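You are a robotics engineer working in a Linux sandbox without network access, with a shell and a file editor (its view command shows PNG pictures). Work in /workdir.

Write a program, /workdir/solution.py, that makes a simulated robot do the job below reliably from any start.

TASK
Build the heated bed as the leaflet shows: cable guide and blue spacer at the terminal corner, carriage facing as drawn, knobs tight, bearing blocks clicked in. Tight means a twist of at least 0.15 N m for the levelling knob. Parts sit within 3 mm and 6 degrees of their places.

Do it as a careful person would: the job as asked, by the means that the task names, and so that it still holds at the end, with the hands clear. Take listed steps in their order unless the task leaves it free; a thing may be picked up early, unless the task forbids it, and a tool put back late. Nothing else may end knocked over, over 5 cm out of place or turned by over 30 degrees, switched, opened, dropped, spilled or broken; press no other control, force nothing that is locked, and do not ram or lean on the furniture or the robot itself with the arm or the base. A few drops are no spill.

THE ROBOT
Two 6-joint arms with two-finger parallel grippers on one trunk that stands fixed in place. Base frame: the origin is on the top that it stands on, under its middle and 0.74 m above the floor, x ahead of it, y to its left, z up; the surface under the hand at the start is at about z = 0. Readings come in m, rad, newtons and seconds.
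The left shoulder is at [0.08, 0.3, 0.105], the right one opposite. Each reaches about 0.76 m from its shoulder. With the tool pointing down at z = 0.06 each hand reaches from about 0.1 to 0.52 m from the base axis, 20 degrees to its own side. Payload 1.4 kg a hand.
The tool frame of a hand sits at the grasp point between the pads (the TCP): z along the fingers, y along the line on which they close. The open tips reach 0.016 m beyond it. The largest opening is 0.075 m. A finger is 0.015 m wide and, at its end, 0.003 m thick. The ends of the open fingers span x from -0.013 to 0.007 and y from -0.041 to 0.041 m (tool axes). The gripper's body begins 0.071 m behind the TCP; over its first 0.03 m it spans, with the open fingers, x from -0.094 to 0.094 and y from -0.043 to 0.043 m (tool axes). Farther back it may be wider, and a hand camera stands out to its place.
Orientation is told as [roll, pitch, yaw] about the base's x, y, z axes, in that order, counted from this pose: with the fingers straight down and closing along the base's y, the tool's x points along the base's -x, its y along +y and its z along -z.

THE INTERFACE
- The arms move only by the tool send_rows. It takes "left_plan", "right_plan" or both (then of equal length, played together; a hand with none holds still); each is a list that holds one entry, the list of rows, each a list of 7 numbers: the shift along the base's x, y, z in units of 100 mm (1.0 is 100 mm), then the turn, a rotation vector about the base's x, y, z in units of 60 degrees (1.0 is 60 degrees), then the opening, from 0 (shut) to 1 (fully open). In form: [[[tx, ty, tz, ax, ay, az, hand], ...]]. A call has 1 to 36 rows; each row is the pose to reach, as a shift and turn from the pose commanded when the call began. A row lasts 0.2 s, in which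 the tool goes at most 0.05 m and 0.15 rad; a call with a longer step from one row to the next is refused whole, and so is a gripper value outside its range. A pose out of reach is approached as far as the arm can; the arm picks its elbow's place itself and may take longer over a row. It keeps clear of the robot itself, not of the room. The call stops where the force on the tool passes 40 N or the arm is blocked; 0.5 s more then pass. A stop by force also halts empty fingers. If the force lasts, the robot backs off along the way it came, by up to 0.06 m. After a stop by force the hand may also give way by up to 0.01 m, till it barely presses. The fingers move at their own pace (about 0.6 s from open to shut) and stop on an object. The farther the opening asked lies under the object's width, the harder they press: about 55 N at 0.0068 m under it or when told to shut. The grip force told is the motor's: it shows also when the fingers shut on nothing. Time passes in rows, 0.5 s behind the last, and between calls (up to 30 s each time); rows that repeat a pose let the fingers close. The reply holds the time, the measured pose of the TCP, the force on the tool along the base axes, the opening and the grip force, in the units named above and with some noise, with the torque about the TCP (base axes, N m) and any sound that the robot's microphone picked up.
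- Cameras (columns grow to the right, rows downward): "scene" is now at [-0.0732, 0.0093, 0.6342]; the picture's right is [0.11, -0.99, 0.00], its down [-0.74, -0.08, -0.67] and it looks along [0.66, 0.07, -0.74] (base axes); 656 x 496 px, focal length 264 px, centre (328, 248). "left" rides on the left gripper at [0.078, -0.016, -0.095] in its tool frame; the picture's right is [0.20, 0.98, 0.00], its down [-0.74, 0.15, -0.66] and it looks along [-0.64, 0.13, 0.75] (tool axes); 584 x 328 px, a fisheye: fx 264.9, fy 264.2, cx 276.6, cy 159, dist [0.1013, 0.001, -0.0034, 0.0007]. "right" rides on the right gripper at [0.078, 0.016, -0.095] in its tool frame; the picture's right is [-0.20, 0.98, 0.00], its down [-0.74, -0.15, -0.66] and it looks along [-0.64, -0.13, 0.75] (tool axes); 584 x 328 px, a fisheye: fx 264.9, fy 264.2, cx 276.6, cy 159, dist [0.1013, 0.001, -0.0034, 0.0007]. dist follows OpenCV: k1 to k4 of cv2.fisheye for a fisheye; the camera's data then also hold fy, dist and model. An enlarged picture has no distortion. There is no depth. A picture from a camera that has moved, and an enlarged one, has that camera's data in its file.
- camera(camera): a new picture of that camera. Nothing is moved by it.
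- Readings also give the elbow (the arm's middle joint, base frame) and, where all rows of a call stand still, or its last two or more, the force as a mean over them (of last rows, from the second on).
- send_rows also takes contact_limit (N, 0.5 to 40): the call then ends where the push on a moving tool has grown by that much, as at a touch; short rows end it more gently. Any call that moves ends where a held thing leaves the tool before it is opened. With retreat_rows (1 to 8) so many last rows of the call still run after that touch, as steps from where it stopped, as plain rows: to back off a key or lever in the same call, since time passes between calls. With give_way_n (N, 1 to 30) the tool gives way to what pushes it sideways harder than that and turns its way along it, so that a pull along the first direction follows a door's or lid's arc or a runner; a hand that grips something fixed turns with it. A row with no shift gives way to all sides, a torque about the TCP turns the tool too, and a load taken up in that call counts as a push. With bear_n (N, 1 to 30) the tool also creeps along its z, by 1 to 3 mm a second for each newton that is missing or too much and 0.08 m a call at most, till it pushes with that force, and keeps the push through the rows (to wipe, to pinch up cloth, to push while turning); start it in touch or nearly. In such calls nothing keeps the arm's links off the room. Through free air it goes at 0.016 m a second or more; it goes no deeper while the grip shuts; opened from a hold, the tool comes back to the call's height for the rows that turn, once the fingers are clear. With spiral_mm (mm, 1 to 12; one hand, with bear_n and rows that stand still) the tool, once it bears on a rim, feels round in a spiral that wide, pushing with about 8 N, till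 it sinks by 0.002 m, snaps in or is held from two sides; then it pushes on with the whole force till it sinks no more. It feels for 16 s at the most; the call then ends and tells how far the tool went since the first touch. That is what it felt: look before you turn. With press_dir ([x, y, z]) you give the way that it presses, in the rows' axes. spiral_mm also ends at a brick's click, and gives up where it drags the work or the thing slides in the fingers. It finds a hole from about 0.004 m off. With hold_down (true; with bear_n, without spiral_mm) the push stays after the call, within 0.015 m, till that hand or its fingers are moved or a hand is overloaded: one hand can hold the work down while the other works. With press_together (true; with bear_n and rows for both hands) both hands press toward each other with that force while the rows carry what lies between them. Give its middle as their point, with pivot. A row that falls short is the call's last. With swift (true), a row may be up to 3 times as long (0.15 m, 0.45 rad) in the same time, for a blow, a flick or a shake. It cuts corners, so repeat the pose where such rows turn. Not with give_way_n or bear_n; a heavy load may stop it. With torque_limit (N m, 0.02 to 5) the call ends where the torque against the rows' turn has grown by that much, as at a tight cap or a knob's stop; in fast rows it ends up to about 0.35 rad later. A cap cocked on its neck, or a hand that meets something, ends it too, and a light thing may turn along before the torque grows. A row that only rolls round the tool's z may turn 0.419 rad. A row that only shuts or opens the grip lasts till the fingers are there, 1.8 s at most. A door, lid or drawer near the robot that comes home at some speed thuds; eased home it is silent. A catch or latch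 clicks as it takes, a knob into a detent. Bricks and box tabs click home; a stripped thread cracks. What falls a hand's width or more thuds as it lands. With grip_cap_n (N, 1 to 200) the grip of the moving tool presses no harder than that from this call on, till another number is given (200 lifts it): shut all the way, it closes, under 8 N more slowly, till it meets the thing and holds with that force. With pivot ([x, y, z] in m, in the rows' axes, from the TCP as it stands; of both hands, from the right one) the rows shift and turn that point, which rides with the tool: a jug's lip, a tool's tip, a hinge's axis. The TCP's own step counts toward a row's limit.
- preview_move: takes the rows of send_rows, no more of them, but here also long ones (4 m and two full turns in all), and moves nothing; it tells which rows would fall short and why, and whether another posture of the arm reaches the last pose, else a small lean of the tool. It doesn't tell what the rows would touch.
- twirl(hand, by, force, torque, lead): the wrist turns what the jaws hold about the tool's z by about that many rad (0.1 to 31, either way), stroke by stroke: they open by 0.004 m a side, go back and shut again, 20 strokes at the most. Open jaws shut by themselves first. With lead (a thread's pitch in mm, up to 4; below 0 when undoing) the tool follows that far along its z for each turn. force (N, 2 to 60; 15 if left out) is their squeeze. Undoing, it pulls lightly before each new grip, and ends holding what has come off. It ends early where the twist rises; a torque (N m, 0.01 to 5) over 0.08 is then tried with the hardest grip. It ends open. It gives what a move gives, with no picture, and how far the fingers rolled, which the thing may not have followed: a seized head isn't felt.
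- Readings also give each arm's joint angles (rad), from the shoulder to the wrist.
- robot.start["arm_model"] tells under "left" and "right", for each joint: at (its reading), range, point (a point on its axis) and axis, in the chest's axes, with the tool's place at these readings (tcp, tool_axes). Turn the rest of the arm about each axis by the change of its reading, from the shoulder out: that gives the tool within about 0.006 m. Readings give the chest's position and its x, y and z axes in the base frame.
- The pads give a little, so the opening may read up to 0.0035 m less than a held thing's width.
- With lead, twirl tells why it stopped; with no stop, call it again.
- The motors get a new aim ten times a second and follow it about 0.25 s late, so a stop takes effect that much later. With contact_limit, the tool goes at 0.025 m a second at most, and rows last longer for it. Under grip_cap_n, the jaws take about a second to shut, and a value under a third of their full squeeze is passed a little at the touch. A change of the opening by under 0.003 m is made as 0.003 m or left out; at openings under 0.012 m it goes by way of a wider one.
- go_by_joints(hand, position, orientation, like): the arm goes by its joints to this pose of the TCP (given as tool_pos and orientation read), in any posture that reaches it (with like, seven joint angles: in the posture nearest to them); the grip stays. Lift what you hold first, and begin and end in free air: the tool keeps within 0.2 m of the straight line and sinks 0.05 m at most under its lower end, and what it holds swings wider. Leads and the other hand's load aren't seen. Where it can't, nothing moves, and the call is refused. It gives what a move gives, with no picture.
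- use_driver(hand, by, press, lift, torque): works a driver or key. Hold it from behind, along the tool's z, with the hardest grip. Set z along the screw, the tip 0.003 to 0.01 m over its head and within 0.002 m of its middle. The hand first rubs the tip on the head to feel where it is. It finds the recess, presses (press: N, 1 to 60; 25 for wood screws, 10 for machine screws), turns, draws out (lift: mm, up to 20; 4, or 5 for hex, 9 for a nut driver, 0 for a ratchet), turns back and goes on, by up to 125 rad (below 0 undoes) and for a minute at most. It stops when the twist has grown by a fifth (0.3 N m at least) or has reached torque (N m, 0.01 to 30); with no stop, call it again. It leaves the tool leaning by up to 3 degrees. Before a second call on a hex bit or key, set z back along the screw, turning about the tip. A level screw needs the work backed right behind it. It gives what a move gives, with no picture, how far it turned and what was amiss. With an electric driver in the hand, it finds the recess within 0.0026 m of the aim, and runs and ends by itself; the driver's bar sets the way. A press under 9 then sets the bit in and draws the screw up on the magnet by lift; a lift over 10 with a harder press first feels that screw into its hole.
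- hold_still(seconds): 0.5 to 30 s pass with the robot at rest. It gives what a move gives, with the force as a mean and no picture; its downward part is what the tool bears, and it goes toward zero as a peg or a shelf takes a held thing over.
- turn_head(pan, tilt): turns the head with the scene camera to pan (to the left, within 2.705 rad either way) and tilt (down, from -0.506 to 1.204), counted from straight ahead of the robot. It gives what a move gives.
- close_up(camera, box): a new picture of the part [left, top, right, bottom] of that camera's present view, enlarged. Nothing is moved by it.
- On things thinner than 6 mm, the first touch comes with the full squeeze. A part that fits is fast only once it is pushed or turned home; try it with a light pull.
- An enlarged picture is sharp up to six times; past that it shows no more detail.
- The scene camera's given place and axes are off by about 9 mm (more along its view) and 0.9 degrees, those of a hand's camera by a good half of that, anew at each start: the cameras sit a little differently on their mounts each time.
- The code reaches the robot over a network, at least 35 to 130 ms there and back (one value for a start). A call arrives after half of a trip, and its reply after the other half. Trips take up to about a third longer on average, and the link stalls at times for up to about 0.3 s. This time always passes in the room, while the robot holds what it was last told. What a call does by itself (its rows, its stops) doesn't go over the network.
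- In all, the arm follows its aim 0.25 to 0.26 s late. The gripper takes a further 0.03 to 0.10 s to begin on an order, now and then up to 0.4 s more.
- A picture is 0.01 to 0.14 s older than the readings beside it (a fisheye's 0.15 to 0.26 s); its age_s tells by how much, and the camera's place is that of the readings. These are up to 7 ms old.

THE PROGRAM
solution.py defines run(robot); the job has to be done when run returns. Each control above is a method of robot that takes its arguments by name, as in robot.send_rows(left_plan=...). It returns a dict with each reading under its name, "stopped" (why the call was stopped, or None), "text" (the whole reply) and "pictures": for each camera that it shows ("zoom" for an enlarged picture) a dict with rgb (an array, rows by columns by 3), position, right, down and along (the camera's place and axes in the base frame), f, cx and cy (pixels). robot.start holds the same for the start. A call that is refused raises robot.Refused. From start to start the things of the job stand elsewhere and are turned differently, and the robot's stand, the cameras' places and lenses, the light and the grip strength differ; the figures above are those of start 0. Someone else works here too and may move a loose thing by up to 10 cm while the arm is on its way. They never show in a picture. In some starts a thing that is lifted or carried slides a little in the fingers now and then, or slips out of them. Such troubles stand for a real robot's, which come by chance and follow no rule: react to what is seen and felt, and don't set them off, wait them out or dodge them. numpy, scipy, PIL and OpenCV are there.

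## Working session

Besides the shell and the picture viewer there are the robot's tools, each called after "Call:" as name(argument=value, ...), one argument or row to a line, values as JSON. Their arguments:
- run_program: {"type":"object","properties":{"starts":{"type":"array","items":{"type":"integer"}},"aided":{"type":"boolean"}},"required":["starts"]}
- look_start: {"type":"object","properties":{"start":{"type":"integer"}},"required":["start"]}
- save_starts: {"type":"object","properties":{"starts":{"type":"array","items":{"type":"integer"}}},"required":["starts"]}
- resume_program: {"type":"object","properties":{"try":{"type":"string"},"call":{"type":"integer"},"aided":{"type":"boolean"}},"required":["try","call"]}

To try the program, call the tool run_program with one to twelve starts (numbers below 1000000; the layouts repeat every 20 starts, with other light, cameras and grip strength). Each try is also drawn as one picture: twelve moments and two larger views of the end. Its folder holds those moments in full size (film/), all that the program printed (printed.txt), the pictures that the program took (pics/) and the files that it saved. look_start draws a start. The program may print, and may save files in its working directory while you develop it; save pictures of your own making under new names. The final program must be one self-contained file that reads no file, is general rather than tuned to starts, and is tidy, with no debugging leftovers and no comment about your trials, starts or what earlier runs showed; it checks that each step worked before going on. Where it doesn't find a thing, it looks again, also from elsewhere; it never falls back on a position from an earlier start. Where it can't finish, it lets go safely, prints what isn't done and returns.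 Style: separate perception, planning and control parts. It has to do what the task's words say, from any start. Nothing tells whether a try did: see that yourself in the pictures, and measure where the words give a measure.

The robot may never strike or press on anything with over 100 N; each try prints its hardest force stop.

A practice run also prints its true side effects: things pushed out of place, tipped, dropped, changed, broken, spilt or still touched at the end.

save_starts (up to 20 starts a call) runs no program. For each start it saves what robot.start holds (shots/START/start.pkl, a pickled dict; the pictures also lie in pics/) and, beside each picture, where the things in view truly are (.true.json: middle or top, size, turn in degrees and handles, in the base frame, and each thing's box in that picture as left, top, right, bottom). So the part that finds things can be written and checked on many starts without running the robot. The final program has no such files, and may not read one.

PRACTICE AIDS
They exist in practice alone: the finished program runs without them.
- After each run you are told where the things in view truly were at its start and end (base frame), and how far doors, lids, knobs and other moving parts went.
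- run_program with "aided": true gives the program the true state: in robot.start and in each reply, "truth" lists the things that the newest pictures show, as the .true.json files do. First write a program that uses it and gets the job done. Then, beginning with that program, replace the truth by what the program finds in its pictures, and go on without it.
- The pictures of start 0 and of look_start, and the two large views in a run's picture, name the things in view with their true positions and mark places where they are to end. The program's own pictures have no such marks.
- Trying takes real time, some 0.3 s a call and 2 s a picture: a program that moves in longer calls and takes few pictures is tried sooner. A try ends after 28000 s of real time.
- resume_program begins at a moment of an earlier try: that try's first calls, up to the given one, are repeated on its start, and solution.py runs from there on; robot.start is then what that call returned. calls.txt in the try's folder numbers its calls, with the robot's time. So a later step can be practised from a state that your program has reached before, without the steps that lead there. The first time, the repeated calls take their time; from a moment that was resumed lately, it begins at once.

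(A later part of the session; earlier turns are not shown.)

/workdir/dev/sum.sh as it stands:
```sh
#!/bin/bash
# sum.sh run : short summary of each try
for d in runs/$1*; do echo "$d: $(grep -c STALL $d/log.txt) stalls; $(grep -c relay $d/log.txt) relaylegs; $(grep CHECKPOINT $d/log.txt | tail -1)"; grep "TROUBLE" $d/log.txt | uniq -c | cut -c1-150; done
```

Call:
run_program(
  starts=[212,213,214,215,216,217,218,219,229,249,221,230],
)

```text
start 212: the program ran to its end; ended at 1432 s after 1310 calls; force stops 0; side effects: none; picture: runs/058_start212/film.png
truly, at the start (base frame, m): heated bed middle [0.393, 0.185, 0.017], turned 23.0 degrees; cable guide middle [0.206, -0.037, 0.009], turned -127.0 degrees; short spacer middle [0.144, -0.197, 0.007], turned 107.0 degrees; tall spacer middle [0.12, -0.069, 0.009], turned 120.0 degrees; tall spacer middle [0.266, -0.009, 0.009], turned 60.0 degrees; tall spacer middle [0.438, -0.161, 0.009], turned -102.0 degrees; bed carriage middle [0.256, 0.502, 0.014], turned 165.0 degrees; levelling knob middle [0.333, -0.189, 0.007], turned -90.0 degrees; levelling knob middle [0.422, -0.039, 0.007], turned 69.0 degrees; levelling knob middle [0.33, -0.078, 0.007], turned -116.0 degrees; levelling knob middle [0.414, -0.232, 0.007], turned -171.0 degrees; bearing block middle [0.509, -0.05, 0.013], turned 85.0 degrees; bearing block middle [0.52, -0.095, 0.013], turned -76.0 degrees; bearing block middle [0.515, -0.148, 0.013], turned -67.0 degrees; leaflet middle [0.654, 0.093, 0.133], turned -91.0 degrees
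truly, at the end (base frame, m): heated bed middle [0.394, 0.187, 0.017], turned 23.0 degrees; cable guide middle [0.28, 0.24, 0.012], turned 23.0 degrees; bed carriage middle [0.395, 0.188, 0.036], turned 23.0 degrees; levelling knob middle [0.506, 0.143, 0.032], turned -87.0 degrees; levelling knob middle [0.439, 0.299, 0.032], turned 134.0 degrees; levelling knob middle [0.283, 0.232, 0.032], turned -144.0 degrees; levelling knob middle [0.349, 0.076, 0.032], turned -167.0 degrees; bearing block middle [0.371, 0.152, 0.039], turned -157.0 degrees; bearing block middle [0.428, 0.202, 0.039], turned 23.0 degrees; bearing block middle [0.352, 0.196, 0.039], turned 23.0 degrees; filament guide middle [0.285, -0.752, 0.045], turned -90.0 degrees; spool roller middle [0.285, -0.804, 0.02], turned 0.0 degrees; roller rest middle [0.285, -0.81, 0.011], turned -90.0 degrees; spool roller middle [0.285, -0.859, 0.02], turned 0.0 degrees; sample spool middle [0.44, -0.81, 0.075], turned -90.0 degrees; spool chock middle [0.44, -0.81, 0.013], turned -90.0 degrees
trouble: the cable guide does not go on
undone []

start 213: the program ran to its end; ended at 1241 s after 1070 calls; force stops 0; side effects: none; picture: runs/058_start213/film.png
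truly, at the start (base frame, m): heated bed middle [0.327, 0.045, 0.017], turned -89.0 degrees; cable guide middle [0.274, -0.178, 0.009], turned -3.0 degrees; short spacer middle [0.31, -0.35, 0.007], turned -15.0 degrees; tall spacer middle [0.326, -0.213, 0.009], turned 119.0 degrees; tall spacer middle [0.379, -0.164, 0.009], turned -54.0 degrees; tall spacer middle [0.453, -0.183, 0.009], turned -149.0 degrees; bed carriage middle [0.403, 0.35, 0.014], turned -165.0 degrees; levelling knob middle [0.197, -0.14, 0.007], turned -1.0 degrees; levelling knob middle [0.44, -0.128, 0.007], turned 146.0 degrees; levelling knob middle [0.349, -0.274, 0.007], turned -107.0 degrees; levelling knob middle [0.404, -0.341, 0.007], turned -126.0 degrees; bearing block middle [0.514, -0.091, 0.013], turned -127.0 degrees; bearing block middle [0.535, -0.217, 0.013], turned 21.0 degrees; bearing block middle [0.589, -0.321, 0.013], turned 165.0 degrees; leaflet middle [0.658, 0.031, 0.133], turned -90.0 degrees
truly, at the end (base frame, m): heated bed middle [0.333, 0.044, 0.017], turned -88.0 degrees; bed carriage middle [0.334, 0.044, 0.036], turned -88.0 degrees; levelling knob middle [0.415, 0.132, 0.032], turned 38.0 degrees; levelling knob middle [0.245, 0.126, 0.032], turned -157.0 degrees; levelling knob middle [0.421, -0.038, 0.032], turned 177.0 degrees; levelling knob middle [0.251, -0.044, 0.032], turned -100.0 degrees; bearing block middle [0.356, 0.081, 0.039], turned -88.0 degrees; bearing block middle [0.308, 0.08, 0.039], turned 92.0 degrees; bearing block middle [0.335, 0.008, 0.039], turned -88.0 degrees; filament guide middle [0.285, -0.852, 0.045], turned -90.0 degrees; spool roller middle [0.285, -0.904, 0.02], turned 0.0 degrees; roller rest middle [0.285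, -0.91, 0.011], turned -90.0 degrees
undone []

start 214: the program ran to its end; ended at 1310 s after 1173 calls; force stops 0; side effects: none; picture: runs/058_start214/film.png
truly, at the start (base frame, m): heated bed middle [0.333, 0.039, 0.017], turned -16.0 degrees; cable guide middle [0.312, -0.164, 0.009], turned 113.0 degrees; short spacer middle [0.131, -0.265, 0.007], turned -172.0 degrees; tall spacer middle [0.113, -0.088, 0.009], turned -93.0 degrees; tall spacer middle [0.415, -0.15, 0.009], turned -59.0 degrees; tall spacer middle [0.219, -0.284, 0.009], turned 22.0 degrees; bed carriage middle [0.269, 0.34, 0.014], turned 23.0 degrees; levelling knob middle [0.31, -0.349, 0.007], turned -16.0 degrees; levelling knob middle [0.513, -0.049, 0.007], turned -3.0 degrees; levelling knob middle [0.375, -0.262, 0.007], turned -95.0 degrees; levelling knob middle [0.462, -0.422, 0.007], turned 98.0 degrees; bearing block middle [0.617, -0.171, 0.013], turned -42.0 degrees; bearing block middle [0.574, -0.275, 0.013], turned 155.0 degrees; bearing block middle [0.525, -0.352, 0.013], turned -30.0 degrees; leaflet middle [0.648, 0.094, 0.133], turned -90.0 degrees
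truly, at the end (base frame, m): heated bed middle [0.33, 0.037, 0.017], turned -21.0 degrees; bed carriage middle [0.331, 0.038, 0.036], turned -21.0 degrees; levelling knob middle [0.22, -0.011, 0.032], turned -35.0 degrees; levelling knob middle [0.282, 0.147, 0.032], turned 25.0 degrees; levelling knob middle [0.441, 0.086, 0.032], turned -120.0 degrees; levelling knob middle [0.379, -0.073, 0.032], turned 177.0 degrees; bearing block middle [0.364, 0.025, 0.039], turned -21.0 degrees; bearing block middle [0.288, 0.028, 0.039], turned 158.0 degrees; bearing block middle [0.306, 0.073, 0.039], turned -21.0 degrees; spool roller middle [0.285, -0.904, 0.02], turned 0.0 degrees; roller rest middle [0.285, -0.91, 0.011], turned -90.0 degrees
trouble: the knob is not seen where it was
undone []

start 215: the program ran to its end; ended at 1502 s after 1380 calls; force stops 1, the hardest at 42 N; side effects: none; picture: runs/058_start215/film.png
truly, at the start (base frame, m): heated bed middle [0.403, 0.115, 0.017], turned 80.0 degrees; cable guide middle [0.236, -0.09, 0.009], turned 0.0 degrees; short spacer middle [0.382, -0.298, 0.007], turned 146.0 degrees; tall spacer middle [0.156, -0.202, 0.009], turned 39.0 degrees; tall spacer middle [0.348, -0.152, 0.009], turned 172.0 degrees; tall spacer middle [0.373, -0.074, 0.009], turned -81.0 degrees; bed carriage middle [0.359, 0.406, 0.014], turned 165.0 degrees; levelling knob middle [0.449, -0.362, 0.007], turned -74.0 degrees; levelling knob middle [0.494, -0.113, 0.007], turned -92.0 degrees; levelling knob middle [0.383, -0.22, 0.007], turned 57.0 degrees; levelling knob middle [0.44, -0.293, 0.007], turned -83.0 degrees; bearing block middle [0.437, -0.088, 0.013], turned 14.0 degrees; bearing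 block middle [0.471, -0.2, 0.013], turned -48.0 degrees; bearing block middle [0.559, -0.3, 0.013], turned 123.0 degrees; leaflet middle [0.67, 0.064, 0.133], turned -90.0 degrees
truly, at the end (base frame, m): heated bed middle [0.397, 0.122, 0.017], turned 78.0 degrees; cable guide middle [0.287, 0.059, 0.012], turned 77.0 degrees; bed carriage middle [0.398, 0.122, 0.036], turned 78.0 degrees; levelling knob middle [0.463, 0.022, 0.032], turned -25.0 degrees; levelling knob middle [0.331, 0.223, 0.032], turned -87.0 degrees; levelling knob middle [0.497, 0.188, 0.032], turned 120.0 degrees; levelling knob middle [0.296, 0.056, 0.032], turned -125.0 degrees; bearing block middle [0.405, 0.157, 0.039], turned 78.0 degrees; bearing block middle [0.367, 0.092, 0.039], turned 78.0 degrees; bearing block middle [0.414, 0.082, 0.039], turned -102.0 degrees; filament guide middle [0.285, -0.852, 0.045], turned -90.0 degrees; spool roller middle [0.285, -0.904, 0.02], turned 0.0 degrees
trouble: the bearing block 3 has not clicked in
undone []

start 216: the program ran to its end; ended at 1391 s after 1236 calls; force stops 0; side effects: none; picture: runs/058_start216/film.png
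truly, at the start (base frame, m): heated bed middle [0.339, 0.087, 0.017], turned -169.0 degrees; cable guide middle [0.188, -0.143, 0.009], turned 84.0 degrees; short spacer middle [0.366, -0.364, 0.007], turned -125.0 degrees; tall spacer middle [0.204, -0.236, 0.009], turned 149.0 degrees; tall spacer middle [0.226, -0.089, 0.009], turned -113.0 degrees; tall spacer middle [0.384, -0.275, 0.009], turned -10.0 degrees; bed carriage middle [0.268, 0.349, 0.014], turned 85.0 degrees; levelling knob middle [0.278, -0.323, 0.007], turned -94.0 degrees; levelling knob middle [0.368, -0.083, 0.007], turned -6.0 degrees; levelling knob middle [0.357, -0.179, 0.007], turned -8.0 degrees; levelling knob middle [0.259, -0.249, 0.007], turned 133.0 degrees; bearing block middle [0.446, -0.132, 0.013], turned 167.0 degrees; bearing block middle [0.485, -0.212, 0.013], turned 122.0 degrees; bearing block middle [0.5, -0.299, 0.013], turned -22.0 degrees; leaflet middle [0.583, 0.052, 0.133], turned -89.0 degrees
truly, at the end (base frame, m): heated bed middle [0.336, 0.095, 0.017], turned -172.0 degrees; cable guide middle [0.434, 0.015, 0.012], turned -172.0 degrees; tall spacer middle [0.264, -0.001, 0.013], turned -166.0 degrees; bed carriage middle [0.336, 0.096, 0.036], turned -172.0 degrees; levelling knob middle [0.432, 0.023, 0.032], turned -165.0 degrees; levelling knob middle [0.408, 0.191, 0.032], turned 27.0 degrees; levelling knob middle [0.24, 0.167, 0.032], turned 20.0 degrees; levelling knob middle [0.264, -0.001, 0.032], turned 146.0 degrees; bearing block middle [0.3, 0.091, 0.039], turned -172.0 degrees; bearing block middle [0.375, 0.077, 0.039], turned -172.0 degrees; bearing block middle [0.368, 0.125, 0.039], turned -172.0 degrees; filament guide middle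 [0.235, -0.852, 0.045], turned -90.0 degrees; spool roller middle [0.235, -0.904, 0.02], turned 0.0 degrees; roller rest middle [0.235, -0.91, 0.011], turned -90.0 degrees
undone []

start 217: the program ran to its end; ended at 1303 s after 1270 calls; force stops 0; side effects: none; picture: runs/058_start217/film.png
truly, at the start (base frame, m): heated bed middle [0.309, 0.154, 0.017], turned -95.0 degrees; cable guide middle [0.255, -0.124, 0.009], turned 159.0 degrees; short spacer middle [0.183, -0.145, 0.007], turned -90.0 degrees; tall spacer middle [0.172, -0.085, 0.009], turned 147.0 degrees; tall spacer middle [0.204, -0.046, 0.009], turned 64.0 degrees; tall spacer middle [0.33, -0.166, 0.009], turned -29.0 degrees; bed carriage middle [0.289, 0.467, 0.014], turned 53.0 degrees; levelling knob middle [0.318, -0.238, 0.007], turned 154.0 degrees; levelling knob middle [0.368, -0.019, 0.007], turned -79.0 degrees; levelling knob middle [0.429, -0.131, 0.007], turned -89.0 degrees; levelling knob middle [0.391, -0.194, 0.007], turned -109.0 degrees; bearing block middle [0.474, 0.005, 0.013], turned -169.0 degrees; bearing block middle [0.461, -0.06, 0.013], turned -15.0 degrees; bearing block middle [0.562, -0.209, 0.013], turned 164.0 degrees; leaflet middle [0.607, 0.171, 0.133], turned -88.0 degrees
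truly, at the end (base frame, m): heated bed middle [0.316, 0.157, 0.017], turned -97.0 degrees; tall spacer middle [0.389, 0.062, 0.013], turned -9.0 degrees; bed carriage middle [0.316, 0.157, 0.036], turned -97.0 degrees; levelling knob middle [0.39, 0.062, 0.032], turned -144.0 degrees; levelling knob middle [0.241, 0.251, 0.032], turned -150.0 degrees; levelling knob middle [0.41, 0.231, 0.032], turned -31.0 degrees; levelling knob middle [0.221, 0.082, 0.032], turned -144.0 degrees; bearing block middle [0.296, 0.195, 0.039], turned -97.0 degrees; bearing block middle [0.344, 0.19, 0.039], turned -96.0 degrees; bearing block middle [0.312, 0.121, 0.039], turned -98.0 degrees; filament guide middle [0.235, -0.752, 0.045], turned -90.0 degrees; spool roller middle [0.235, -0.804, 0.02], turned 0.0 degrees; roller rest middle [0.235, -0.81, 0.011], turned -90.0 degrees; spool roller middle [0.235, -0.859, 0.02], turned 0.0 degrees; sample spool middle [0.39, -0.81, 0.075], turned -90.0 degrees; spool chock middle [0.39, -0.81, 0.013], turned -90.0 degrees
undone []

start 218: the program ran to its end; ended at 746 s after 732 calls; force stops 0; side effects: none; picture: runs/058_start218/film.png
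truly, at the start (base frame, m): heated bed middle [0.408, 0.068, 0.017], turned 86.0 degrees; cable guide middle [0.212, -0.018, 0.009], turned 59.0 degrees; short spacer middle [0.351, -0.204, 0.007], turned 22.0 degrees; tall spacer middle [0.139, -0.115, 0.009], turned -129.0 degrees; tall spacer middle [0.442, -0.104, 0.009], turned 165.0 degrees; tall spacer middle [0.206, -0.14, 0.009], turned -89.0 degrees; bed carriage middle [0.299, 0.389, 0.014], turned 121.0 degrees; levelling knob middle [0.354, -0.315, 0.007], turned -64.0 degrees; levelling knob middle [0.429, -0.182, 0.007], turned -87.0 degrees; levelling knob middle [0.433, -0.245, 0.007], turned 0.0 degrees; levelling knob middle [0.564, -0.301, 0.007], turned 91.0 degrees; bearing block middle [0.522, -0.108, 0.013], turned -6.0 degrees; bearing block middle [0.518, -0.217, 0.013], turned -105.0 degrees; bearing block middle [0.619, -0.229, 0.013], turned -179.0 degrees; leaflet middle [0.667, 0.032, 0.133], turned -90.0 degrees
truly, at the end (base frame, m): heated bed middle [0.409, 0.069, 0.017], turned 85.0 degrees; cable guide middle [0.309, -0.007, 0.013], turned 85.0 degrees; tall spacer middle [0.487, -0.023, 0.013], turned 162.0 degrees; tall spacer middle [0.501, 0.147, 0.013], turned -21.0 degrees; bed carriage middle [0.41, 0.069, 0.036], turned 85.0 degrees; levelling knob middle [0.354, -0.315, 0.007], turned -64.0 degrees; levelling knob middle [0.332, 0.161, 0.032], turned -107.0 degrees; levelling knob middle [0.526, 0.153, 0.019], turned -103.0 degrees; levelling knob middle [0.564, -0.301, 0.007], turned 91.0 degrees; bearing block middle [0.522, -0.108, 0.013], turned -6.0 degrees; bearing block middle [0.518, -0.217, 0.013], turned -105.0 degrees; bearing block middle [0.619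, -0.229, 0.013], turned -179.0 degrees; filament guide middle [0.285, -0.852, 0.045], turned -90.0 degrees
trouble: the knob is not seen where it was
trouble: the knob is not seen on its stud
trouble: the knob is not seen where it was
trouble: the knob is not seen where it was
trouble: the knob is not seen where it was
trouble: the knob is not seen where it was
trouble: the knob is not seen where it was
trouble: the knob is not seen where it was
trouble: the knob is not seen where it was
trouble: the knob is not seen where it was
trouble: the knob is not seen where it was
trouble: the knob is not seen where it was
trouble: the knob is not seen where it was
undone ['knob 1', 'knob 3', 'knob 4', 'bearing block 1', 'bearing block 2', 'bearing block 3']

start 219: the program ran to its end; ended at 1146 s after 1042 calls; force stops 0; side effects: none; picture: runs/058_start219/film.png
truly, at the start (base frame, m): heated bed middle [0.289, 0.024, 0.017], turned -7.0 degrees; cable guide middle [0.072, -0.052, 0.009], turned -114.0 degrees; short spacer middle [0.193, -0.424, 0.007], turned -162.0 degrees; tall spacer middle [0.167, -0.21, 0.009], turned 164.0 degrees; tall spacer middle [0.355, -0.146, 0.009], turned -88.0 degrees; tall spacer middle [0.209, -0.131, 0.009], turned -129.0 degrees; bed carriage middle [0.349, 0.334, 0.014], turned 40.0 degrees; levelling knob middle [0.23, -0.303, 0.007], turned 176.0 degrees; levelling knob middle [0.379, -0.204, 0.007], turned -90.0 degrees; levelling knob middle [0.274, -0.157, 0.007], turned -90.0 degrees; levelling knob middle [0.473, -0.338, 0.007], turned -77.0 degrees; bearing block middle [0.468, -0.147, 0.013], turned -56.0 degrees; bearing block middle [0.447, -0.271, 0.013], turned -120.0 degrees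; bearing block middle [0.53, -0.297, 0.013], turned -26.0 degrees; leaflet middle [0.608, -0.031, 0.133], turned -88.0 degrees
truly, at the end (base frame, m): heated bed middle [0.287, 0.021, 0.017], turned -11.0 degrees; cable guide middle [0.221, 0.129, 0.012], turned -11.0 degrees; bed carriage middle [0.287, 0.021, 0.036], turned -11.0 degrees; levelling knob middle [0.188, -0.047, 0.032], turned 133.0 degrees; levelling knob middle [0.387, 0.088, 0.032], turned -117.0 degrees; levelling knob middle [0.22, 0.12, 0.032], turned -64.0 degrees; levelling knob middle [0.355, -0.079, 0.032], turned 11.0 degrees; bearing block middle [0.256, 0.051, 0.039], turned -11.0 degrees; bearing block middle [0.323, 0.014, 0.039], turned -10.0 degrees; bearing block middle [0.248, 0.004, 0.039], turned -11.0 degrees; filament guide middle [0.235, -0.902, 0.045], turned -90.0 degrees
trouble: no clear way for the hand
trouble: no clear way for the hand
undone []

start 229: the program ran to its end; ended at 1672 s after 1491 calls; force stops 0; side effects: none; picture: runs/058_start229/film.png
truly, at the start (base frame, m): heated bed middle [0.386, 0.05, 0.017], turned -80.0 degrees; cable guide middle [0.354, -0.176, 0.009], turned -21.0 degrees; short spacer middle [0.254, -0.258, 0.007], turned -115.0 degrees; tall spacer middle [0.184, -0.229, 0.009], turned -9.0 degrees; tall spacer middle [0.441, -0.118, 0.009], turned 100.0 degrees; tall spacer middle [0.329, -0.284, 0.009], turned 69.0 degrees; bed carriage middle [0.333, 0.353, 0.014], turned -91.0 degrees; levelling knob middle [0.318, -0.39, 0.007], turned -171.0 degrees; levelling knob middle [0.425, -0.171, 0.007], turned -34.0 degrees; levelling knob middle [0.404, -0.263, 0.007], turned 50.0 degrees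; levelling knob middle [0.42, -0.334, 0.007], turned -173.0 degrees; bearing block middle [0.621, -0.143, 0.013], turned -174.0 degrees; bearing block middle [0.507, -0.236, 0.013], turned 171.0 degrees; bearing block middle [0.475, -0.409, 0.013], turned -65.0 degrees; leaflet middle [0.644, 0.11, 0.133], turned -95.0 degrees
truly, at the end (base frame, m): heated bed middle [0.383, 0.057, 0.017], turned -84.0 degrees; tall spacer middle [0.476, -0.018, 0.013], turned 93.0 degrees; bed carriage middle [0.383, 0.057, 0.036], turned -84.0 degrees; levelling knob middle [0.308, -0.037, 0.032], turned -153.0 degrees; levelling knob middle [0.458, 0.151, 0.032], turned 48.0 degrees; levelling knob middle [0.289, 0.132, 0.032], turned 44.0 degrees; levelling knob middle [0.477, -0.018, 0.032], turned 170.0 degrees; bearing block middle [0.387, 0.021, 0.039], turned 96.0 degrees; bearing block middle [0.403, 0.096, 0.039], turned -84.0 degrees; bearing block middle [0.355, 0.09, 0.039], turned 97.0 degrees; filament guide middle [0.285, -0.852, 0.045], turned -90.0 degrees; spool roller middle [0.285, -0.904, 0.02], turned 0.0 degrees; roller rest middle [0.285, -0.91, 0.011], turned -90.0 degrees
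trouble: the bearing block is not seen where it was
undone []

start 249: the program ran to its end; ended at 1879 s after 1809 calls; force stops 0; side effects: none; picture: runs/058_start249/film.png
truly, at the start (base frame, m): heated bed middle [0.386, 0.05, 0.017], turned -80.0 degrees; cable guide middle [0.354, -0.176, 0.009], turned -21.0 degrees; short spacer middle [0.254, -0.258, 0.007], turned -115.0 degrees; tall spacer middle [0.184, -0.229, 0.009], turned -9.0 degrees; tall spacer middle [0.441, -0.118, 0.009], turned 100.0 degrees; tall spacer middle [0.329, -0.284, 0.009], turned 69.0 degrees; bed carriage middle [0.333, 0.353, 0.014], turned -91.0 degrees; levelling knob middle [0.318, -0.39, 0.007], turned -171.0 degrees; levelling knob middle [0.425, -0.171, 0.007], turned -34.0 degrees; levelling knob middle [0.404, -0.263, 0.007], turned 50.0 degrees; levelling knob middle [0.42, -0.334, 0.007], turned -173.0 degrees; bearing block middle [0.621, -0.143, 0.013], turned -174.0 degrees; bearing block middle [0.507, -0.236, 0.013], turned 171.0 degrees; bearing block middle [0.475, -0.409, 0.013], turned -65.0 degrees; leaflet middle [0.644, 0.11, 0.133], turned -95.0 degrees
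truly, at the end (base frame, m): heated bed middle [0.388, 0.053, 0.017], turned -84.0 degrees; bed carriage middle [0.388, 0.053, 0.036], turned -84.0 degrees; levelling knob middle [0.312, -0.041, 0.032], turned 131.0 degrees; levelling knob middle [0.463, 0.146, 0.032], turned 45.0 degrees; levelling knob middle [0.294, 0.128, 0.032], turned 111.0 degrees; levelling knob middle [0.481, -0.023, 0.032], turned -169.0 degrees; bearing block middle [0.392, 0.017, 0.039], turned 96.0 degrees; bearing block middle [0.408, 0.091, 0.039], turned -85.0 degrees; bearing block middle [0.36, 0.086, 0.039], turned -83.0 degrees; filament guide middle [0.285, -0.852, 0.045], turned -90.0 degrees; spool roller middle [0.285, -0.904, 0.02], turned 0.0 degrees
trouble: the orange spacer 1 does not go on
undone []

start 221: the program ran to its end; ended at 1453 s after 1262 calls; force stops 0; side effects: none; picture: runs/058_start221/film.png
truly, at the start (base frame, m): heated bed middle [0.351, 0.042, 0.017], turned -91.0 degrees; cable guide middle [0.174, -0.06, 0.009], turned 131.0 degrees; short spacer middle [0.171, -0.299, 0.007], turned 139.0 degrees; tall spacer middle [0.239, -0.185, 0.009], turned 155.0 degrees; tall spacer middle [0.283, -0.135, 0.009], turned 61.0 degrees; tall spacer middle [0.287, -0.188, 0.009], turned -64.0 degrees; bed carriage middle [0.304, 0.348, 0.014], turned 169.0 degrees; levelling knob middle [0.341, -0.371, 0.007], turned -175.0 degrees; levelling knob middle [0.454, -0.109, 0.007], turned 75.0 degrees; levelling knob middle [0.339, -0.168, 0.007], turned 5.0 degrees; levelling knob middle [0.529, -0.302, 0.007], turned -161.0 degrees; bearing block middle [0.535, -0.092, 0.013], turned -96.0 degrees; bearing block middle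 [0.446, -0.276, 0.013], turned -70.0 degrees; bearing block middle [0.541, -0.213, 0.013], turned 153.0 degrees; leaflet middle [0.671, 0.056, 0.133], turned -89.0 degrees
truly, at the end (base frame, m): heated bed middle [0.36, 0.034, 0.017], turned -96.0 degrees; tall spacer middle [0.436, -0.059, 0.013], turned -73.0 degrees; bed carriage middle [0.36, 0.035, 0.036], turned -96.0 degrees; levelling knob middle [0.267, -0.042, 0.032], turned -139.0 degrees; levelling knob middle [0.453, 0.11, 0.032], turned 124.0 degrees; levelling knob middle [0.284, 0.127, 0.032], turned 44.0 degrees; levelling knob middle [0.436, -0.059, 0.032], turned 130.0 degrees; bearing block middle [0.356, -0.001, 0.039], turned -95.0 degrees; bearing block middle [0.387, 0.068, 0.039], turned 84.0 degrees; bearing block middle [0.339, 0.073, 0.039], turned -95.0 degrees; filament guide middle [0.285, -0.852, 0.045], turned -90.0 degrees; spool roller middle [0.285, -0.904, 0.02], turned 0.0 degrees; roller rest middle [0.285, -0.91, 0.011], turned -90.0 degrees
undone []

start 230: the program ran to its end; ended at 1837 s after 1499 calls; force stops 0; side effects: none; picture: runs/058_start230/film.png
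truly, at the start (base frame, m): heated bed middle [0.385, 0.072, 0.017], turned -80.0 degrees; cable guide middle [0.259, -0.091, 0.009], turned -74.0 degrees; short spacer middle [0.237, -0.237, 0.007], turned 178.0 degrees; tall spacer middle [0.277, -0.246, 0.009], turned -99.0 degrees; tall spacer middle [0.402, -0.087, 0.009], turned 15.0 degrees; tall spacer middle [0.349, -0.104, 0.009], turned -140.0 degrees; bed carriage middle [0.331, 0.381, 0.014], turned -64.0 degrees; levelling knob middle [0.216, -0.306, 0.007], turned -40.0 degrees; levelling knob middle [0.394, -0.168, 0.007], turned -8.0 degrees; levelling knob middle [0.465, -0.196, 0.007], turned 25.0 degrees; levelling knob middle [0.36, -0.312, 0.007], turned -48.0 degrees; bearing block middle [0.471, -0.117, 0.013], turned 93.0 degrees; bearing block middle [0.638, -0.231, 0.013], turned 103.0 degrees; bearing block middle [0.507, -0.289, 0.013], turned 175.0 degrees; leaflet middle [0.669, 0.04, 0.133], turned -90.0 degrees
truly, at the end (base frame, m): heated bed middle [0.38, 0.085, 0.017], turned -82.0 degrees; cable guide middle [0.461, 0.182, 0.012], turned -82.0 degrees; short spacer middle [0.452, 0.181, 0.015], turned -55.0 degrees; tall spacer middle [0.531, 0.017, 0.008], turned -92.0 degrees; bed carriage middle [0.381, 0.086, 0.036], turned -82.0 degrees; levelling knob middle [0.23, -0.317, 0.007], turned -29.0 degrees; levelling knob middle [0.453, 0.181, 0.032], turned 73.0 degrees; levelling knob middle [0.284, 0.158, 0.032], turned 62.0 degrees; levelling knob middle [0.223, 0.086, 0.02], turned 0.0 degrees; bearing block middle [0.471, -0.117, 0.013], turned 93.0 degrees; bearing block middle [0.638, -0.231, 0.013], turned 103.0 degrees; bearing block middle [0.507, -0.289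, 0.013], turned 175.0 degrees; filament guide middle [0.285, -0.852, 0.045], turned -90.0 degrees; spool roller middle [0.285, -0.904, 0.02], turned 0.0 degrees; roller rest middle [0.285, -0.91, 0.011], turned -90.0 degrees
trouble: the cable guide is not seen where it was
trouble: the orange spacer 1 is not seen in its place
trouble: the orange spacer is not seen where it was
trouble: the knob 2 is not seen in its place
trouble: the t3 knob is not seen where it was
trouble: the right hand was stopped: the arm fell short
trouble: the knob has moved
trouble: the knob has moved
trouble: the knob is not seen on its stud
trouble: the knob is not seen where it was
trouble: no settled way to take the knob
trouble: the knob is not seen where it was
trouble: the knob is not seen where it was
trouble: the knob is not seen where it was
trouble: the knob is not seen where it was
undone ['knob 2', 'knob 3', 'bearing block 1', 'bearing block 2', 'bearing block 3']
```

```bash
cd /workdir; bash dev/sum.sh 058; grep -n "^leg\|TROUBLE\|CHECKPOINT\|^sweep\|seat knob\|^stroke" runs/058_start218/log.txt | awk -F: '$1>500' | cut -c1-170 | head -70
```

```text
runs/058_start212: 9 stalls; 4 relaylegs; CHECKPOINT end calls 1308 time 1431.20 real 1897
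      1 TROUBLE install the cable guide does not go on 
runs/058_start213: 2 stalls; 2 relaylegs; CHECKPOINT end calls 1068 time 1239.40 real 1649
runs/058_start214: 3 stalls; 3 relaylegs; CHECKPOINT end calls 1171 time 1309.00 real 1772
      1 TROUBLE install the knob is not seen where it was 
runs/058_start215: 7 stalls; 2 relaylegs; CHECKPOINT end calls 1378 time 1500.90 real 1972
      1 TROUBLE install the bearing block 3 has not clicked in 
runs/058_start216: 6 stalls; 4 relaylegs; CHECKPOINT end calls 1234 time 1389.50 real 1855
runs/058_start217: 13 stalls; 1 relaylegs; CHECKPOINT end calls 1268 time 1302.00 real 1837
runs/058_start218: 1 stalls; 2 relaylegs; CHECKPOINT end calls 730 time 744.60 real 888
      1 TROUBLE install the knob is not seen where it was 
      1 TROUBLE install the knob is not seen on its stud 
     11 TROUBLE install the knob is not seen where it was 
runs/058_start219: 1 stalls; 1 relaylegs; CHECKPOINT end calls 1040 time 1145.20 real 1587
      2 TROUBLE install no clear way for the hand 
runs/058_start221: 5 stalls; 4 relaylegs; CHECKPOINT end calls 1260 time 1451.80 real 1862
runs/058_start229: 2 stalls; 8 relaylegs; CHECKPOINT end calls 1489 time 1670.70 real 2179
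      1 TROUBLE install the bearing block is not seen where it was 
runs/058_start230: 3 stalls; 17 relaylegs; CHECKPOINT end calls 1497 time 1835.50 real 2313
      1 TROUBLE install the cable guide is not seen where it was 
      1 TROUBLE install the orange spacer 1 is not seen in its place 
      1 TROUBLE install the orange spacer is not seen where it was 
      1 TROUBLE install the knob 2 is not seen in its place 
      1 TROUBLE install the t3 knob is not seen where it was 
      1 TROUBLE install the right hand was stopped: the arm fell short 
      2 TROUBLE install the knob has moved 
      1 TROUBLE install the knob is not seen on its stud 
      1 TROUBLE install the knob is not seen where it was 
      1 TROUBLE install no settled way to take the knob 
      4 TROUBLE install the knob is not seen where it was 
runs/058_start249: 12 stalls; 7 relaylegs; CHECKPOINT end calls 1807 time 1877.40 real 2440
      1 TROUBLE install the orange spacer 1 does not go on 
501:stroke 3 [326.92 150.2   28.33] [-1.8  -0.23  0.15  0.27  0.65 -0.16] []
510:stroke 4 [328.07 150.44  27.86] [-0.69 -0.04  0.64  0.03  0.5   0.44] []
519:stroke 5 [328.31 151.03  27.31] [-0.81 -0.13  0.28  0.12  0.26 -0.09] []
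528:stroke 6 [328.42 150.76  26.96] [ 0.78 -0.23  0.29 -0.1  -0.14 -0.03] []
537:stroke 7 [328.89 151.1   26.47] [ 0.73 -0.7   0.39  0.03  0.02 -0.13] []
546:stroke 8 [329.23 151.79  26.31] [-1.07 -0.25 -0.03 -0.    0.26 -0.21] []
554:stroke 9 [327.73 151.41  25.49] [-0.67  0.92  1.2   0.35 -0.45  0.12] []
563:stroke 10 [328.79 152.46  24.85] [-0.64 -0.29  0.09  0.    0.27  0.12] []
579:  seat knob 2 [  0.14   0.68   1.49   1.24  -0.86 -12.2 ] 1.00
580:CHECKPOINT knob 2 calls 482 time 492.00 real 566
581:leg knob 3 right 0 8.00 [445.7 -259.0 0.0 | 0.0 0.0] relay [310.0 -125.0 0.0 | 30.0 0.0] 0.93 0.92
600:CHECKPOINT held knob 3 calls 500 time 514.50 real 586
612:leg knob 3 left 0 22.00 [309.7 -125.2 0.0 | 29.8 0.0]  [500.1 140.6 25.0 | 25.9 0.0] 0.68 0.52
629:CHECKPOINT held knob 3 calls 526 time 545.00 real 611
678:  seat knob 3 [ 0.5  -0.48  4.95  0.55  0.46 -0.13] 0.93
679:sweep left 29 8.00 3.44
687:stroke 0 [500.93 139.46  31.51] [ 0.01 -0.43 -1.07  0.16  0.4  -0.04] []
695:TROUBLE install the knob is not seen on its stud 
696:CHECKPOINT trouble 576 calls 576 time 586.80 real 664
714:  seat knob 3 [-2.66 -0.36  1.16  6.33 -6.23 36.38] 0.20
715:leg knob 3 left 0 22.00 [524.2 153.1 0.0 | 0.0 0.0]  [501.3 139.8 25.0 | 25.6 0.0] -0.14 0.52
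729:TROUBLE install the knob is not seen where it was 
730:CHECKPOINT trouble 591 calls 591 time 599.80 real 688
735:leg knob 3 left 0 22.00 [542.3 154.6 0.0 | 0.0 0.0]  [501.3 139.8 25.0 | 25.6 0.0] 0.55 0.52
749:TROUBLE install the knob is not seen where it was 
750:CHECKPOINT trouble 601 calls 601 time 610.20 real 708
764:leg knob 3 left 0 22.00 [535.7 149.8 -0.0 | 15.0 0.0]  [499.1 140.8 25.0 | 25.6 0.0] 0.44 0.52
778:TROUBLE install the knob is not seen where it was 
779:CHECKPOINT trouble 623 calls 623 time 631.10 real 739
784:leg knob 3 left 0 22.00 [539.2 151.0 0.0 | 15.0 0.0]  [499.1 140.8 25.0 | 25.6 0.0] -0.73 0.52
798:TROUBLE install the knob is not seen where it was 
799:CHECKPOINT trouble 633 calls 633 time 640.70 real 753
804:leg knob 3 left 0 22.00 [538.9 143.0 0.0 | 15.0 0.0]  [499.1 140.8 25.0 | 25.6 0.0] -1.71 0.52
818:TROUBLE install the knob is not seen where it was 
819:CHECKPOINT trouble 643 calls 643 time 650.40 real 767
824:leg knob 3 left 0 22.00 [540.7 153.0 0.0 | 0.0 0.0]  [499.1 140.8 25.0 | 25.6 0.0] -0.44 0.52
838:TROUBLE install the knob is not seen where it was 
839:CHECKPOINT trouble 653 calls 653 time 660.50 real 782
853:leg knob 3 left 0 28.00 [535.7 149.9 -0.0 | 0.0 0.0]  [499.1 140.8 25.0 | 25.6 0.0] -1.77 0.37
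867:TROUBLE install the knob is not seen where it was 
868:CHECKPOINT trouble 674 calls 674 time 681.90 real 809
873:leg knob 3 left 0 22.00 [542.5 157.6 0.0 | 0.0 0.0]  [499.1 140.8 25.0 | 25.6 0.0] -1.44 0.52
887:TROUBLE install the knob is not seen where it was 
888:CHECKPOINT trouble 684 calls 684 time 692.10 real 825
893:leg knob 3 left 0 22.00 [540.0 145.8 0.0 | 0.0 0.0]  [499.1 140.8 25.0 | 25.6 0.0] -2.46 0.52
907:TROUBLE install the knob is not seen where it was 
908:CHECKPOINT trouble 693 calls 693 time 701.70 real 839
913:leg knob 3 left 0 28.00 [547.6 147.9 0.0 | 0.0 0.0]  [499.1 140.8 25.0 | 25.6 0.0] -2.25 0.37
927:TROUBLE install the knob is not seen where it was 
928:CHECKPOINT trouble 702 calls 702 time 711.90 real 854
943:leg knob 3 left 0 22.00 [535.7 149.8 -0.0 | 15.0 0.0]  [499.1 140.8 25.0 | 25.6 0.0] -1.55 0.52
957:TROUBLE install the knob is not seen where it was 
958:CHECKPOINT trouble 724 calls 724 time 734.10 real 882
964:CHECKPOINT end calls 730 time 744.60 real 888
```

```bash
cd /workdir; sed -n 629,730p runs/058_start218/log.txt | cut -c1-215
```

```text
CHECKPOINT held knob 3 calls 526 time 545.00 real 611
   .527 t548.7 l n14 lag[-0.3 -0.5  0.1 -0.5  0.6 -0.7] at[496.  137.8  83.6] y26.3 F[ 6.9 -3.1  2. ] w38.6/21 Tz-0.06   
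   .528 t549.7 l n2 lag[ 0.2  0.6  0.6 -0.5 -0.4 -1.1] at[497.  137.8  68.8] y25.9 F[2.2 0.  2.6] w38.6/21 Tz0.03   
  fit knob ['d206'] [502.3 140.5 47.4 | 26.1 0.3] -> [503.4 141.4 48.7 | 25.9 0.1] 0.95 181 [0.11 0.03 0.06]
  in tool [2.4 -0.0 21.8 | 179.8 158.2] -> [0.6 0.4 21.1 | -180.0 158.1] [ 1.36  0.36  1.27  0.12  0.13 -0.27]
  fit heated bed ['d207'] [409.1 62.0 0.0 | 85.9 0.0] -> [408.6 60.9 0.2 | 85.8 0.4] 1.00 283 [0.12 0.12 0.17]
  fit heated bed ['d208', 'd209'] [408.6 60.9 0.2 | 85.8 0.4] -> [408.5 60.9 0.5 | 85.7 0.2] 0.98 384 [0.08 0.06 0.09]
   .531 t551.1 l n2 lag[ 0.2 -1.   0.2 -0.7  0.7 -0.5] at[491.5 137.1  55.9] y26.2 F[ 3.8 -1.1  0.5] w38.6/21 Tz-0.06   
  fit knob ['d210'] [498.7 140.2 35.6 | 26.2 0.4] -> [498.5 140.2 35.7 | 26.3 0.4] 0.96 214 [0.09 0.02 0.05]
  in tool [0.6 0.4 21.1 | -180.0 158.1] -> [0.8 0.4 20.9 | 180.0 158.1] [-0.2   0.04  0.15  0.03  0.    0.05]
  fit heated bed ['d211'] [408.5 60.9 0.0 | 85.7 0.0] -> [409.5 61.2 1.1 | 85.7 0.5] 1.00 294 [0.13 0.12 0.15]
  fit heated bed ['d212', 'd213'] [409.5 61.2 1.1 | 85.7 0.5] -> [409.4 61.3 1.3 | 85.6 0.4] 1.00 381 [0.09 0.07 0.08]
   .535 t552.4 l n1 lag[-0.3 -0.9 -0.2 -0.4 -0.3 -1.1] at[493.2 136.3  57. ] y25.8 F[ 0.6 -1.3 -0.6] w38.6/21 Tz0.05   
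   .536 t553.2 l n1 lag[-0.2  0.8 -0.3 -0.2 -0.3 -1.2] at[496.4 136.   59.1] y25.9 F[-6.4  2.3 -1.5] w38.6/21 Tz0.02   
   .537 t554.0 l n1 lag[ 0.2  0.7 -0.5  0.3 -0.3 -1.2] at[493.7 137.   58.8] y25.8 F[0.6 0.2 0.3] w38.6/21 Tz0.00   
   .538 t554.7 l n1 lag[ 0.2 -0.5 -0.2 -0.1 -0.2 -1.4] at[494.3 136.4  57.8] y25.7 F[2.6 0.1 0.7] w38.6/21 Tz0.02   
  centred [ -0.14  -0.07 -11.51]
   .539 t555.5 l n1 lag[ 0.1  0.8  0.4 -0.4  0.5 -1.2] at[495.2 135.5  57.3] y25.5 F[ 1.7 -0.3  1.8] w38.6/21 Tz-0.01   
   .540 t556.3 l n1 lag[-0.3  0.4  0.7 -0.6 -0.3 -0.7] at[495.4 135.1  54.8] y26.0 F[-4.7  1.5 -0.6] w38.6/21 Tz0.03   
   .541 t557.1 l n1 lag[-0.4 -0.6  0.9 -0.9 -0.3 -1.3] at[495.3 135.2  55.2] y26.0 F[ 2.8 -1.3  1.8] w38.6/21 Tz0.00   
   .542 t557.8 l n1 lag[-0.2 -0.4  0.9 -0.7  0.1 -1.1] at[495.4 135.3  55.3] y25.6 F[ 3.8 -3.2  3.7] w38.6/20 Tz0.03   
   .543 t558.6 l n1 lag[ 0.2  0.9  0.9  0.8  1.  -1.1] at[495.  135.5  54.5] y25.6 F[ 4.6 -2.7  5.7] w38.6/20 Tz0.01   
  STALL [-0.85  0.9  -8.14]
   .544 t559.4 l n1 lag[ 0.2 -0.7 -1.1  0.2  0.8 -0.9] at[492.1 136.5  63.9] y25.6 F[-0.6  0.7 -0.7] w38.6/21 Tz0.04   
   .545 t560.4 l n2 lag[ 0.1  0.8 -0.5  0.3  0.6 -0.9] at[495.8 135.7  57.3] y25.7 F[ 1.3 -0.2  2.3] w38.6/21 Tz0.04   
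  fit knob ['d214'] [503.0 138.8 37.1 | 25.7 0.9] -> [503.2 138.9 37.0 | 25.7 0.9] 0.94 199 [0.1  0.02 0.06]
  in tool [0.8 0.4 20.9 | 180.0 158.1] -> [0.6 0.4 21.1 | 180.0 158.1] [ 0.18  0.01 -0.11  0.01 -0.03  0.02]
  fit heated bed ['d215'] [409.4 61.3 0.0 | 85.6 0.0] -> [409.4 61.4 0.5 | 85.8 0.4] 1.00 294 [0.14 0.12 0.16]
  fit heated bed ['d216', 'd217'] [409.4 61.4 0.5 | 85.8 0.4] -> [409.3 61.5 0.8 | 85.7 0.3] 1.00 371 [0.09 0.07 0.08]
   .549 t561.9 l n1 lag[ 0.1 -0.6 -0.   0.7  0.6 -0.6] at[495.  135.6  57.2] y26.0 F[ 7.6 -2.7  1.1] w38.6/20 Tz-0.08   
   .550 t562.6 l n1 lag[ 0.1  0.8 -1.2  1.   0.6 -1. ] at[493.9 136.2  55.8] y25.9 F[-5.5  1.9 -0.4] w38.6/21 Tz-0.01   
   .551 t563.4 l n1 lag[ 0.2  0.8 -1.3  1.1  0.7 -1.2] at[493.8 136.3  56.1] y25.9 F[-1.6  0.3 -0.3] w38.6/21 Tz0.04   
  centred [ -0.     0.18 -10.22]
   .552 t564.2 l n1 lag[ 0.2  0.7  0.3 -0.5  0.7 -1.1] at[495.8 135.6  55.3] y25.8 F[-0.3  0.9  0.8] w38.6/21 Tz0.00   
   .553 t565.0 l n1 lag[ 0.1 -0.6  0.5 -0.3  0.6 -1.1] at[496.4 135.4  55.1] y25.7 F[0.5 0.4 0.2] w38.6/20 Tz0.00   
   .554 t565.7 l n1 lag[ 0.2 -0.2  0.1  1.1  0.6 -1.1] at[495.3 135.9  55.3] y25.7 F[ 8.9 -3.7  5.1] w38.6/21 Tz0.05   
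   .555 t566.5 l n1 lag[ 0.1  1.1 -1.1  1.5  0.5 -1.2] at[495.4 135.6  54.6] y25.7 F[-0.2  1.5  1.4] w38.6/20 Tz-0.05   
   .556 t567.3 l n1 lag[-0.3  1.1 -1.   1.1 -0.4 -1.1] at[493.6 136.4  54.2] y25.7 F[-5.6  1.9 -1.8] w38.6/21 Tz0.03   
   .557 t568.1 l n1 lag[-0.2  1.1 -0.1 -0.5 -0.3 -1.1] at[494.3 136.8  52.4] y25.7 F[-0.2 -0.1  3.3] w38.6/20 Tz0.02   
   .558 t568.8 l n1 lag[ 0.2  1.1  0.  -0.7  0.7 -1.1] at[493.7 137.   51. ] y25.8 F[-0.9  0.6  2.6] w38.6/20 Tz0.02   
  down [ 0.01 -0.59 -5.1   0.01 -0.07 -0.04]
   .559 t569.9 l n1 lag[ 0.   0.1 -0.4 -0.2  0.2 -0.5] at[493.9 137.   51.5] y25.8 F[-1.8  0.  -0.9] w38.6/21 Tz-0.01   
   .560 t570.8 l n1 lag[-0.   0.1 -0.4 -0.2  0.1 -0.8] at[493.9 137.   51.6] y25.8 F[ 0.2 -0.5 -0.1] w45.6/0 Tz-0.03   
   .561 t571.6 l n1 lag[-0.1 -0.8 -1.4  0.9  0.1 -0.6] at[493.6 137.   67.2] y25.8 F[-2.8  1.2 -3.5] w45.6/0 Tz-0.05   
  fit heated bed ['d218'] [409.3 61.5 0.0 | 85.7 0.0] -> [409.2 61.5 1.2 | 85.7 0.4] 1.00 272 [0.12 0.12 0.17]
  fit heated bed ['d219', 'd220'] [409.2 61.5 1.2 | 85.7 0.4] -> [408.9 61.3 1.6 | 85.5 0.3] 1.00 379 [0.08 0.07 0.09]
  fit knob ['d221'] [500.1 139.4 29.3 | 85.5 0.3] -> [500.6 139.9 32.0 | 85.4 0.5] 0.93 212 [0.04 0.06 0.05]
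  fit knob ['d222'] [500.1 139.4 29.3 | 95.5 0.3] -> [500.8 140.0 31.9 | 85.6 0.4] 0.92 197 [0.05 0.07 0.05]
  fit knob ['d223'] [500.1 139.4 29.3 | 105.5 0.3] -> [500.6 139.9 32.0 | 115.3 0.5] 0.93 211 [0.02 0.07 0.05]
  seat knob 3 [ 0.5  -0.48  4.95  0.55  0.46 -0.13] 0.93
sweep left 29 8.00 3.44
   .565 t575.3 l n8 lag[-0.5  1.4 -1.6  1.1 -0.6 -0.8] at[500.7 136.9  74.9] y83.1 F[-12.5   3.9  -4.3] w53.6/0 Tz-0.04   
   .566 t576.3 l n2 lag[-0.5  1.3 -1.3  0.6 -0.4 -1.2] at[500.3 137.5  60.9] y82.5 F[-5.3  2.  -1.9] w53.6/0 Tz0.04   
  fit knob ['d224'] [500.3 139.4 27.3 | 0.0 0.0] -> [500.9 139.5 31.5 | -4.2 0.9] 0.97 213 [0.02 0.07 0.07]
  fit knob ['d225'] [500.3 139.4 27.3 | 10.0 0.0] -> [500.2 142.6 27.6 | 12.0 2.9] 0.42 89 [0.03 0.13 0.11]
  fit knob ['d226'] [500.3 139.4 27.3 | 20.0 0.0] -> [500.9 139.5 31.5 | 25.8 0.9] 0.96 212 [0.04 0.07 0.07]
   .569 t577.9 l n1 lag[-0.4 -0.6 -1.1  0.4  0.5 -1.2] at[500.9 137.5  49.3] y82.5 F[-2.8 -0.3 -1.8] w53.6/0 Tz0.00   
   .570 t578.7 l n1 lag[-0.4  0.  -2.6  2.   0.6 -1.2] at[500.7 138.2  53.8] y82.5 F[ 0.5 -0.4 -1.6] w53.6/0 Tz0.02   
stroke 0 [500.93 139.46  31.51] [ 0.01 -0.43 -1.07  0.16  0.4  -0.04] []
   .571 t579.7 l n1 lag[-0.4 -0.  -2.5  1.6  0.6 -1. ] at[499.5 138.5  53.8] y82.4 F[-4.1  1.  -0.2] w38.2/54 Tz0.03 {'grip_cap_n': 200}  
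   .572 t583.1 l n14 lag[-0.4 -0.9  1.   0.3  0.2 -1.4] at[505.7 143.3  57.5] y-127.1 F[11.1 -4.2  2.9] w38.2/54 Tz0.10 {'swift': True, 'torque_limit': 0.2}  
   .573 t584.0 l n1 lag[-0.4 -0.9  0.5  0.3  0.3 -1.4] at[503.9 143.8  55.4] y-127.1 F[ 3.6 -1.8 -0.1] w54.2/0 Tz0.02   
   .574 t586.8 l n11 lag[-0.4 -0.9  0.   0.7  0.6 -0.8] at[500.9 136.9  53.6] y82.8 F[10.4 -2.8  1.9] w54.2/0 Tz-0.04 {'swift': True}  
  fit knob ['d227'] [500.9 139.5 31.5 | 0.0 0.0] -> [500.1 135.0 30.4 | 2.6 0.3] 0.07 15 [0.1  0.29 0.31]
  fit knob ['d228'] [500.9 139.5 31.5 | 10.0 0.0] -> [501.5 140.8 31.9 | 14.5 0.0] 0.04 8 [0.67 1.65 1.53]
  fit knob ['d229'] [500.9 139.5 31.5 | 20.0 0.0] -> [499.7 135.4 32.7 | 26.3 0.2] 0.07 16 [0.17 0.23 0.29]
TROUBLE install the knob is not seen on its stud 
CHECKPOINT trouble 576 calls 576 time 586.80 real 664
   .577 t588.3 l n1 lag[-0.3  0.6 -0.7  0.7  0.1 -1. ] at[505.5 136.   57.5] y82.8 F[ 2.7 -1.3  0.9] w54.2/0 Tz-0.04   
   .578 t589.3 l n1 lag[-0.2  0.6 -0.7  0.6  0.  -1. ] at[505.7 136.   57.4] y82.8 F[-1.2  0.4 -0.1] w60.4/0 Tz0.02   
   .579 t590.1 l n1 lag[-0.2  1.6 -2.2  1.4  0.1 -1.1] at[506.2 135.7  77.4] y82.8 F[-11.2   2.9  -2.6] w60.4/0 Tz0.04   
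  parts d230 [('kn', '[524.2 153.1 0.0 | 0.0 0.0]')]
   .582 t593.4 l n8 lag[ 0.2 -0.6 -0.5  0.   0.5 -1.2] at[497.6 137.4  90. ] y25.5 F[ 2.8 -0.7  1.6] w48.3/0 Tz0.02   
   .583 t594.4 l n2 lag[ 0.2 -0.5  0.2 -0.5 -0.2 -0.6] at[497.1 136.8  76. ] y25.5 F[ 4.1 -1.3  0.3] w48.3/0 Tz-0.04   
  fit heated bed ['d231'] [408.9 61.3 0.0 | 85.5 0.0] -> [410.2 61.6 0.8 | 85.7 0.5] 1.00 261 [0.12 0.13 0.19]
  fit heated bed ['d232', 'd233'] [410.2 61.6 0.8 | 85.7 0.5] -> [410.1 61.6 1.0 | 85.6 0.4] 1.00 379 [0.08 0.07 0.1 ]
  fit knob ['d234'] [501.2 139.8 28.8 | 85.6 0.4] -> [501.2 136.2 27.8 | 93.0 2.8] 0.13 29 [0.15 0.41 0.33]
  fit knob ['d235'] [501.2 139.8 28.8 | 95.6 0.4] -> [501.4 140.1 26.8 | 101.9 0.2] 0.11 20 [0.24 0.71 0.55]
  fit knob ['d236'] [501.2 139.8 28.8 | 105.6 0.4] -> [501.3 137.1 27.7 | 121.8 8.4] 0.20 44 [0.09 0.36 0.25]
  fit knob ['d237'] [501.2 139.8 27.5 | 85.6 0.4] -> [499.8 136.5 29.1 | 92.1 9.4] 0.20 41 [0.15 0.44 0.29]
  fit knob ['d238'] [501.2 139.8 27.5 | 100.6 0.4] -> [501.0 137.1 28.0 | 121.0 9.1] 0.19 42 [0.2  0.91 0.58]
  fit knob ['d239'] [501.2 139.8 31.5 | 85.6 0.4] -> [501.0 136.0 28.5 | 94.7 6.2] 0.15 32 [0.25 0.77 0.52]
  fit knob ['d240'] [501.2 139.8 31.5 | 100.6 0.4] -> [499.1 136.2 29.7 | 120.9 9.1] 0.20 44 [0.15 0.72 0.45]
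  fit knob ['d241'] [501.1 139.8 35.6 | 85.6 0.4] -> [501.1 139.8 35.6 | 85.6 0.4] 0.00 0 [3. 3. 4.]
  fit knob ['d242'] [501.1 139.8 35.6 | 100.6 0.4] -> [501.1 139.8 35.6 | 100.6 0.4] 0.00 0 [3. 3. 4.]
  seat knob 3 [-2.66 -0.36  1.16  6.33 -6.23 36.38] 0.20
leg knob 3 left 0 22.00 [524.2 153.1 0.0 | 0.0 0.0]  [501.3 139.8 25.0 | 25.6 0.0] -0.14 0.52
   .587 t598.9 l n1 lag[-0.3  0.7 -0.2  0.3  0.6 -0.6] at[520.7 150.3  76.5] y30.1 F[ 0.9 -0.2  0.2] w54.2/0 Tz-0.09   
   .588 t599.8 l n2 lag[ 0.1 -1.3  0.7 -0.8  0.6 -1. ] at[519.7 150.9  58.6] y29.8 F[ 4.7 -1.7  0.7] w54.2/0 Tz0.01   
  parts d243 [('kn', '[544.2 157.5 0.0 | 0.0 0.0]')]
  fit knob ['d244'] [544.2 157.5 0.0 | 0.0 0.0] -> [536.0 154.4 5.2 | -7.8 0.2] 0.09 21 [0.17 0.18 0.17]
  fit knob ['d245'] [544.2 157.5 0.0 | 10.0 0.0] -> [538.1 155.9 3.6 | 9.2 0.1] 0.06 15 [0.21 0.14 0.2 ]
  fit knob ['d246'] [544.2 157.5 0.0 | 20.0 0.0] -> [538.9 156.4 2.8 | 23.3 0.3] 0.09 21 [0.3  0.09 0.21]
  fit knob ['d247'] [538.9 156.4 2.8 | 23.3 0.3] -> [534.7 153.5 6.3 | 20.8 1.1] 0.10 24 [0.23 0.09 0.16]
  fit knob ['d248'] [544.2 157.5 0.0 | 0.0 0.0] -> [536.4 153.0 8.0 | -8.4 9.9] 0.10 23 [0.17 0.23 0.19]
  fit knob ['d249'] [544.1 157.1 0.0 | 0.0 0.0] -> [537.7 155.6 3.8 | -7.0 0.2] 0.09 22 [0.32 0.32 0.31]
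  fit knob ['d250'] [544.1 157.1 0.0 | 10.0 0.0] -> [535.7 155.2 2.2 | 8.6 0.3] 0.10 22 [0.33 0.2  0.26]
  fit knob ['d251'] [544.1 157.1 0.0 | 20.0 0.0] -> [541.7 157.9 1.7 | 30.9 0.1] 0.08 19 [0.25 0.06 0.2 ]
  fit knob ['d252'] [535.7 155.2 2.2 | 8.6 0.3] -> [532.8 153.3 4.7 | 14.7 6.6] 0.13 29 [0.24 0.08 0.16]
  fit knob ['d253'] [544.1 157.1 0.0 | 0.0 0.0] -> [538.7 154.3 5.1 | -2.8 4.8] 0.09 22 [0.16 0.17 0.19]
TROUBLE install the knob is not seen where it was 
CHECKPOINT trouble 591 calls 591 time 599.80 real 688
```

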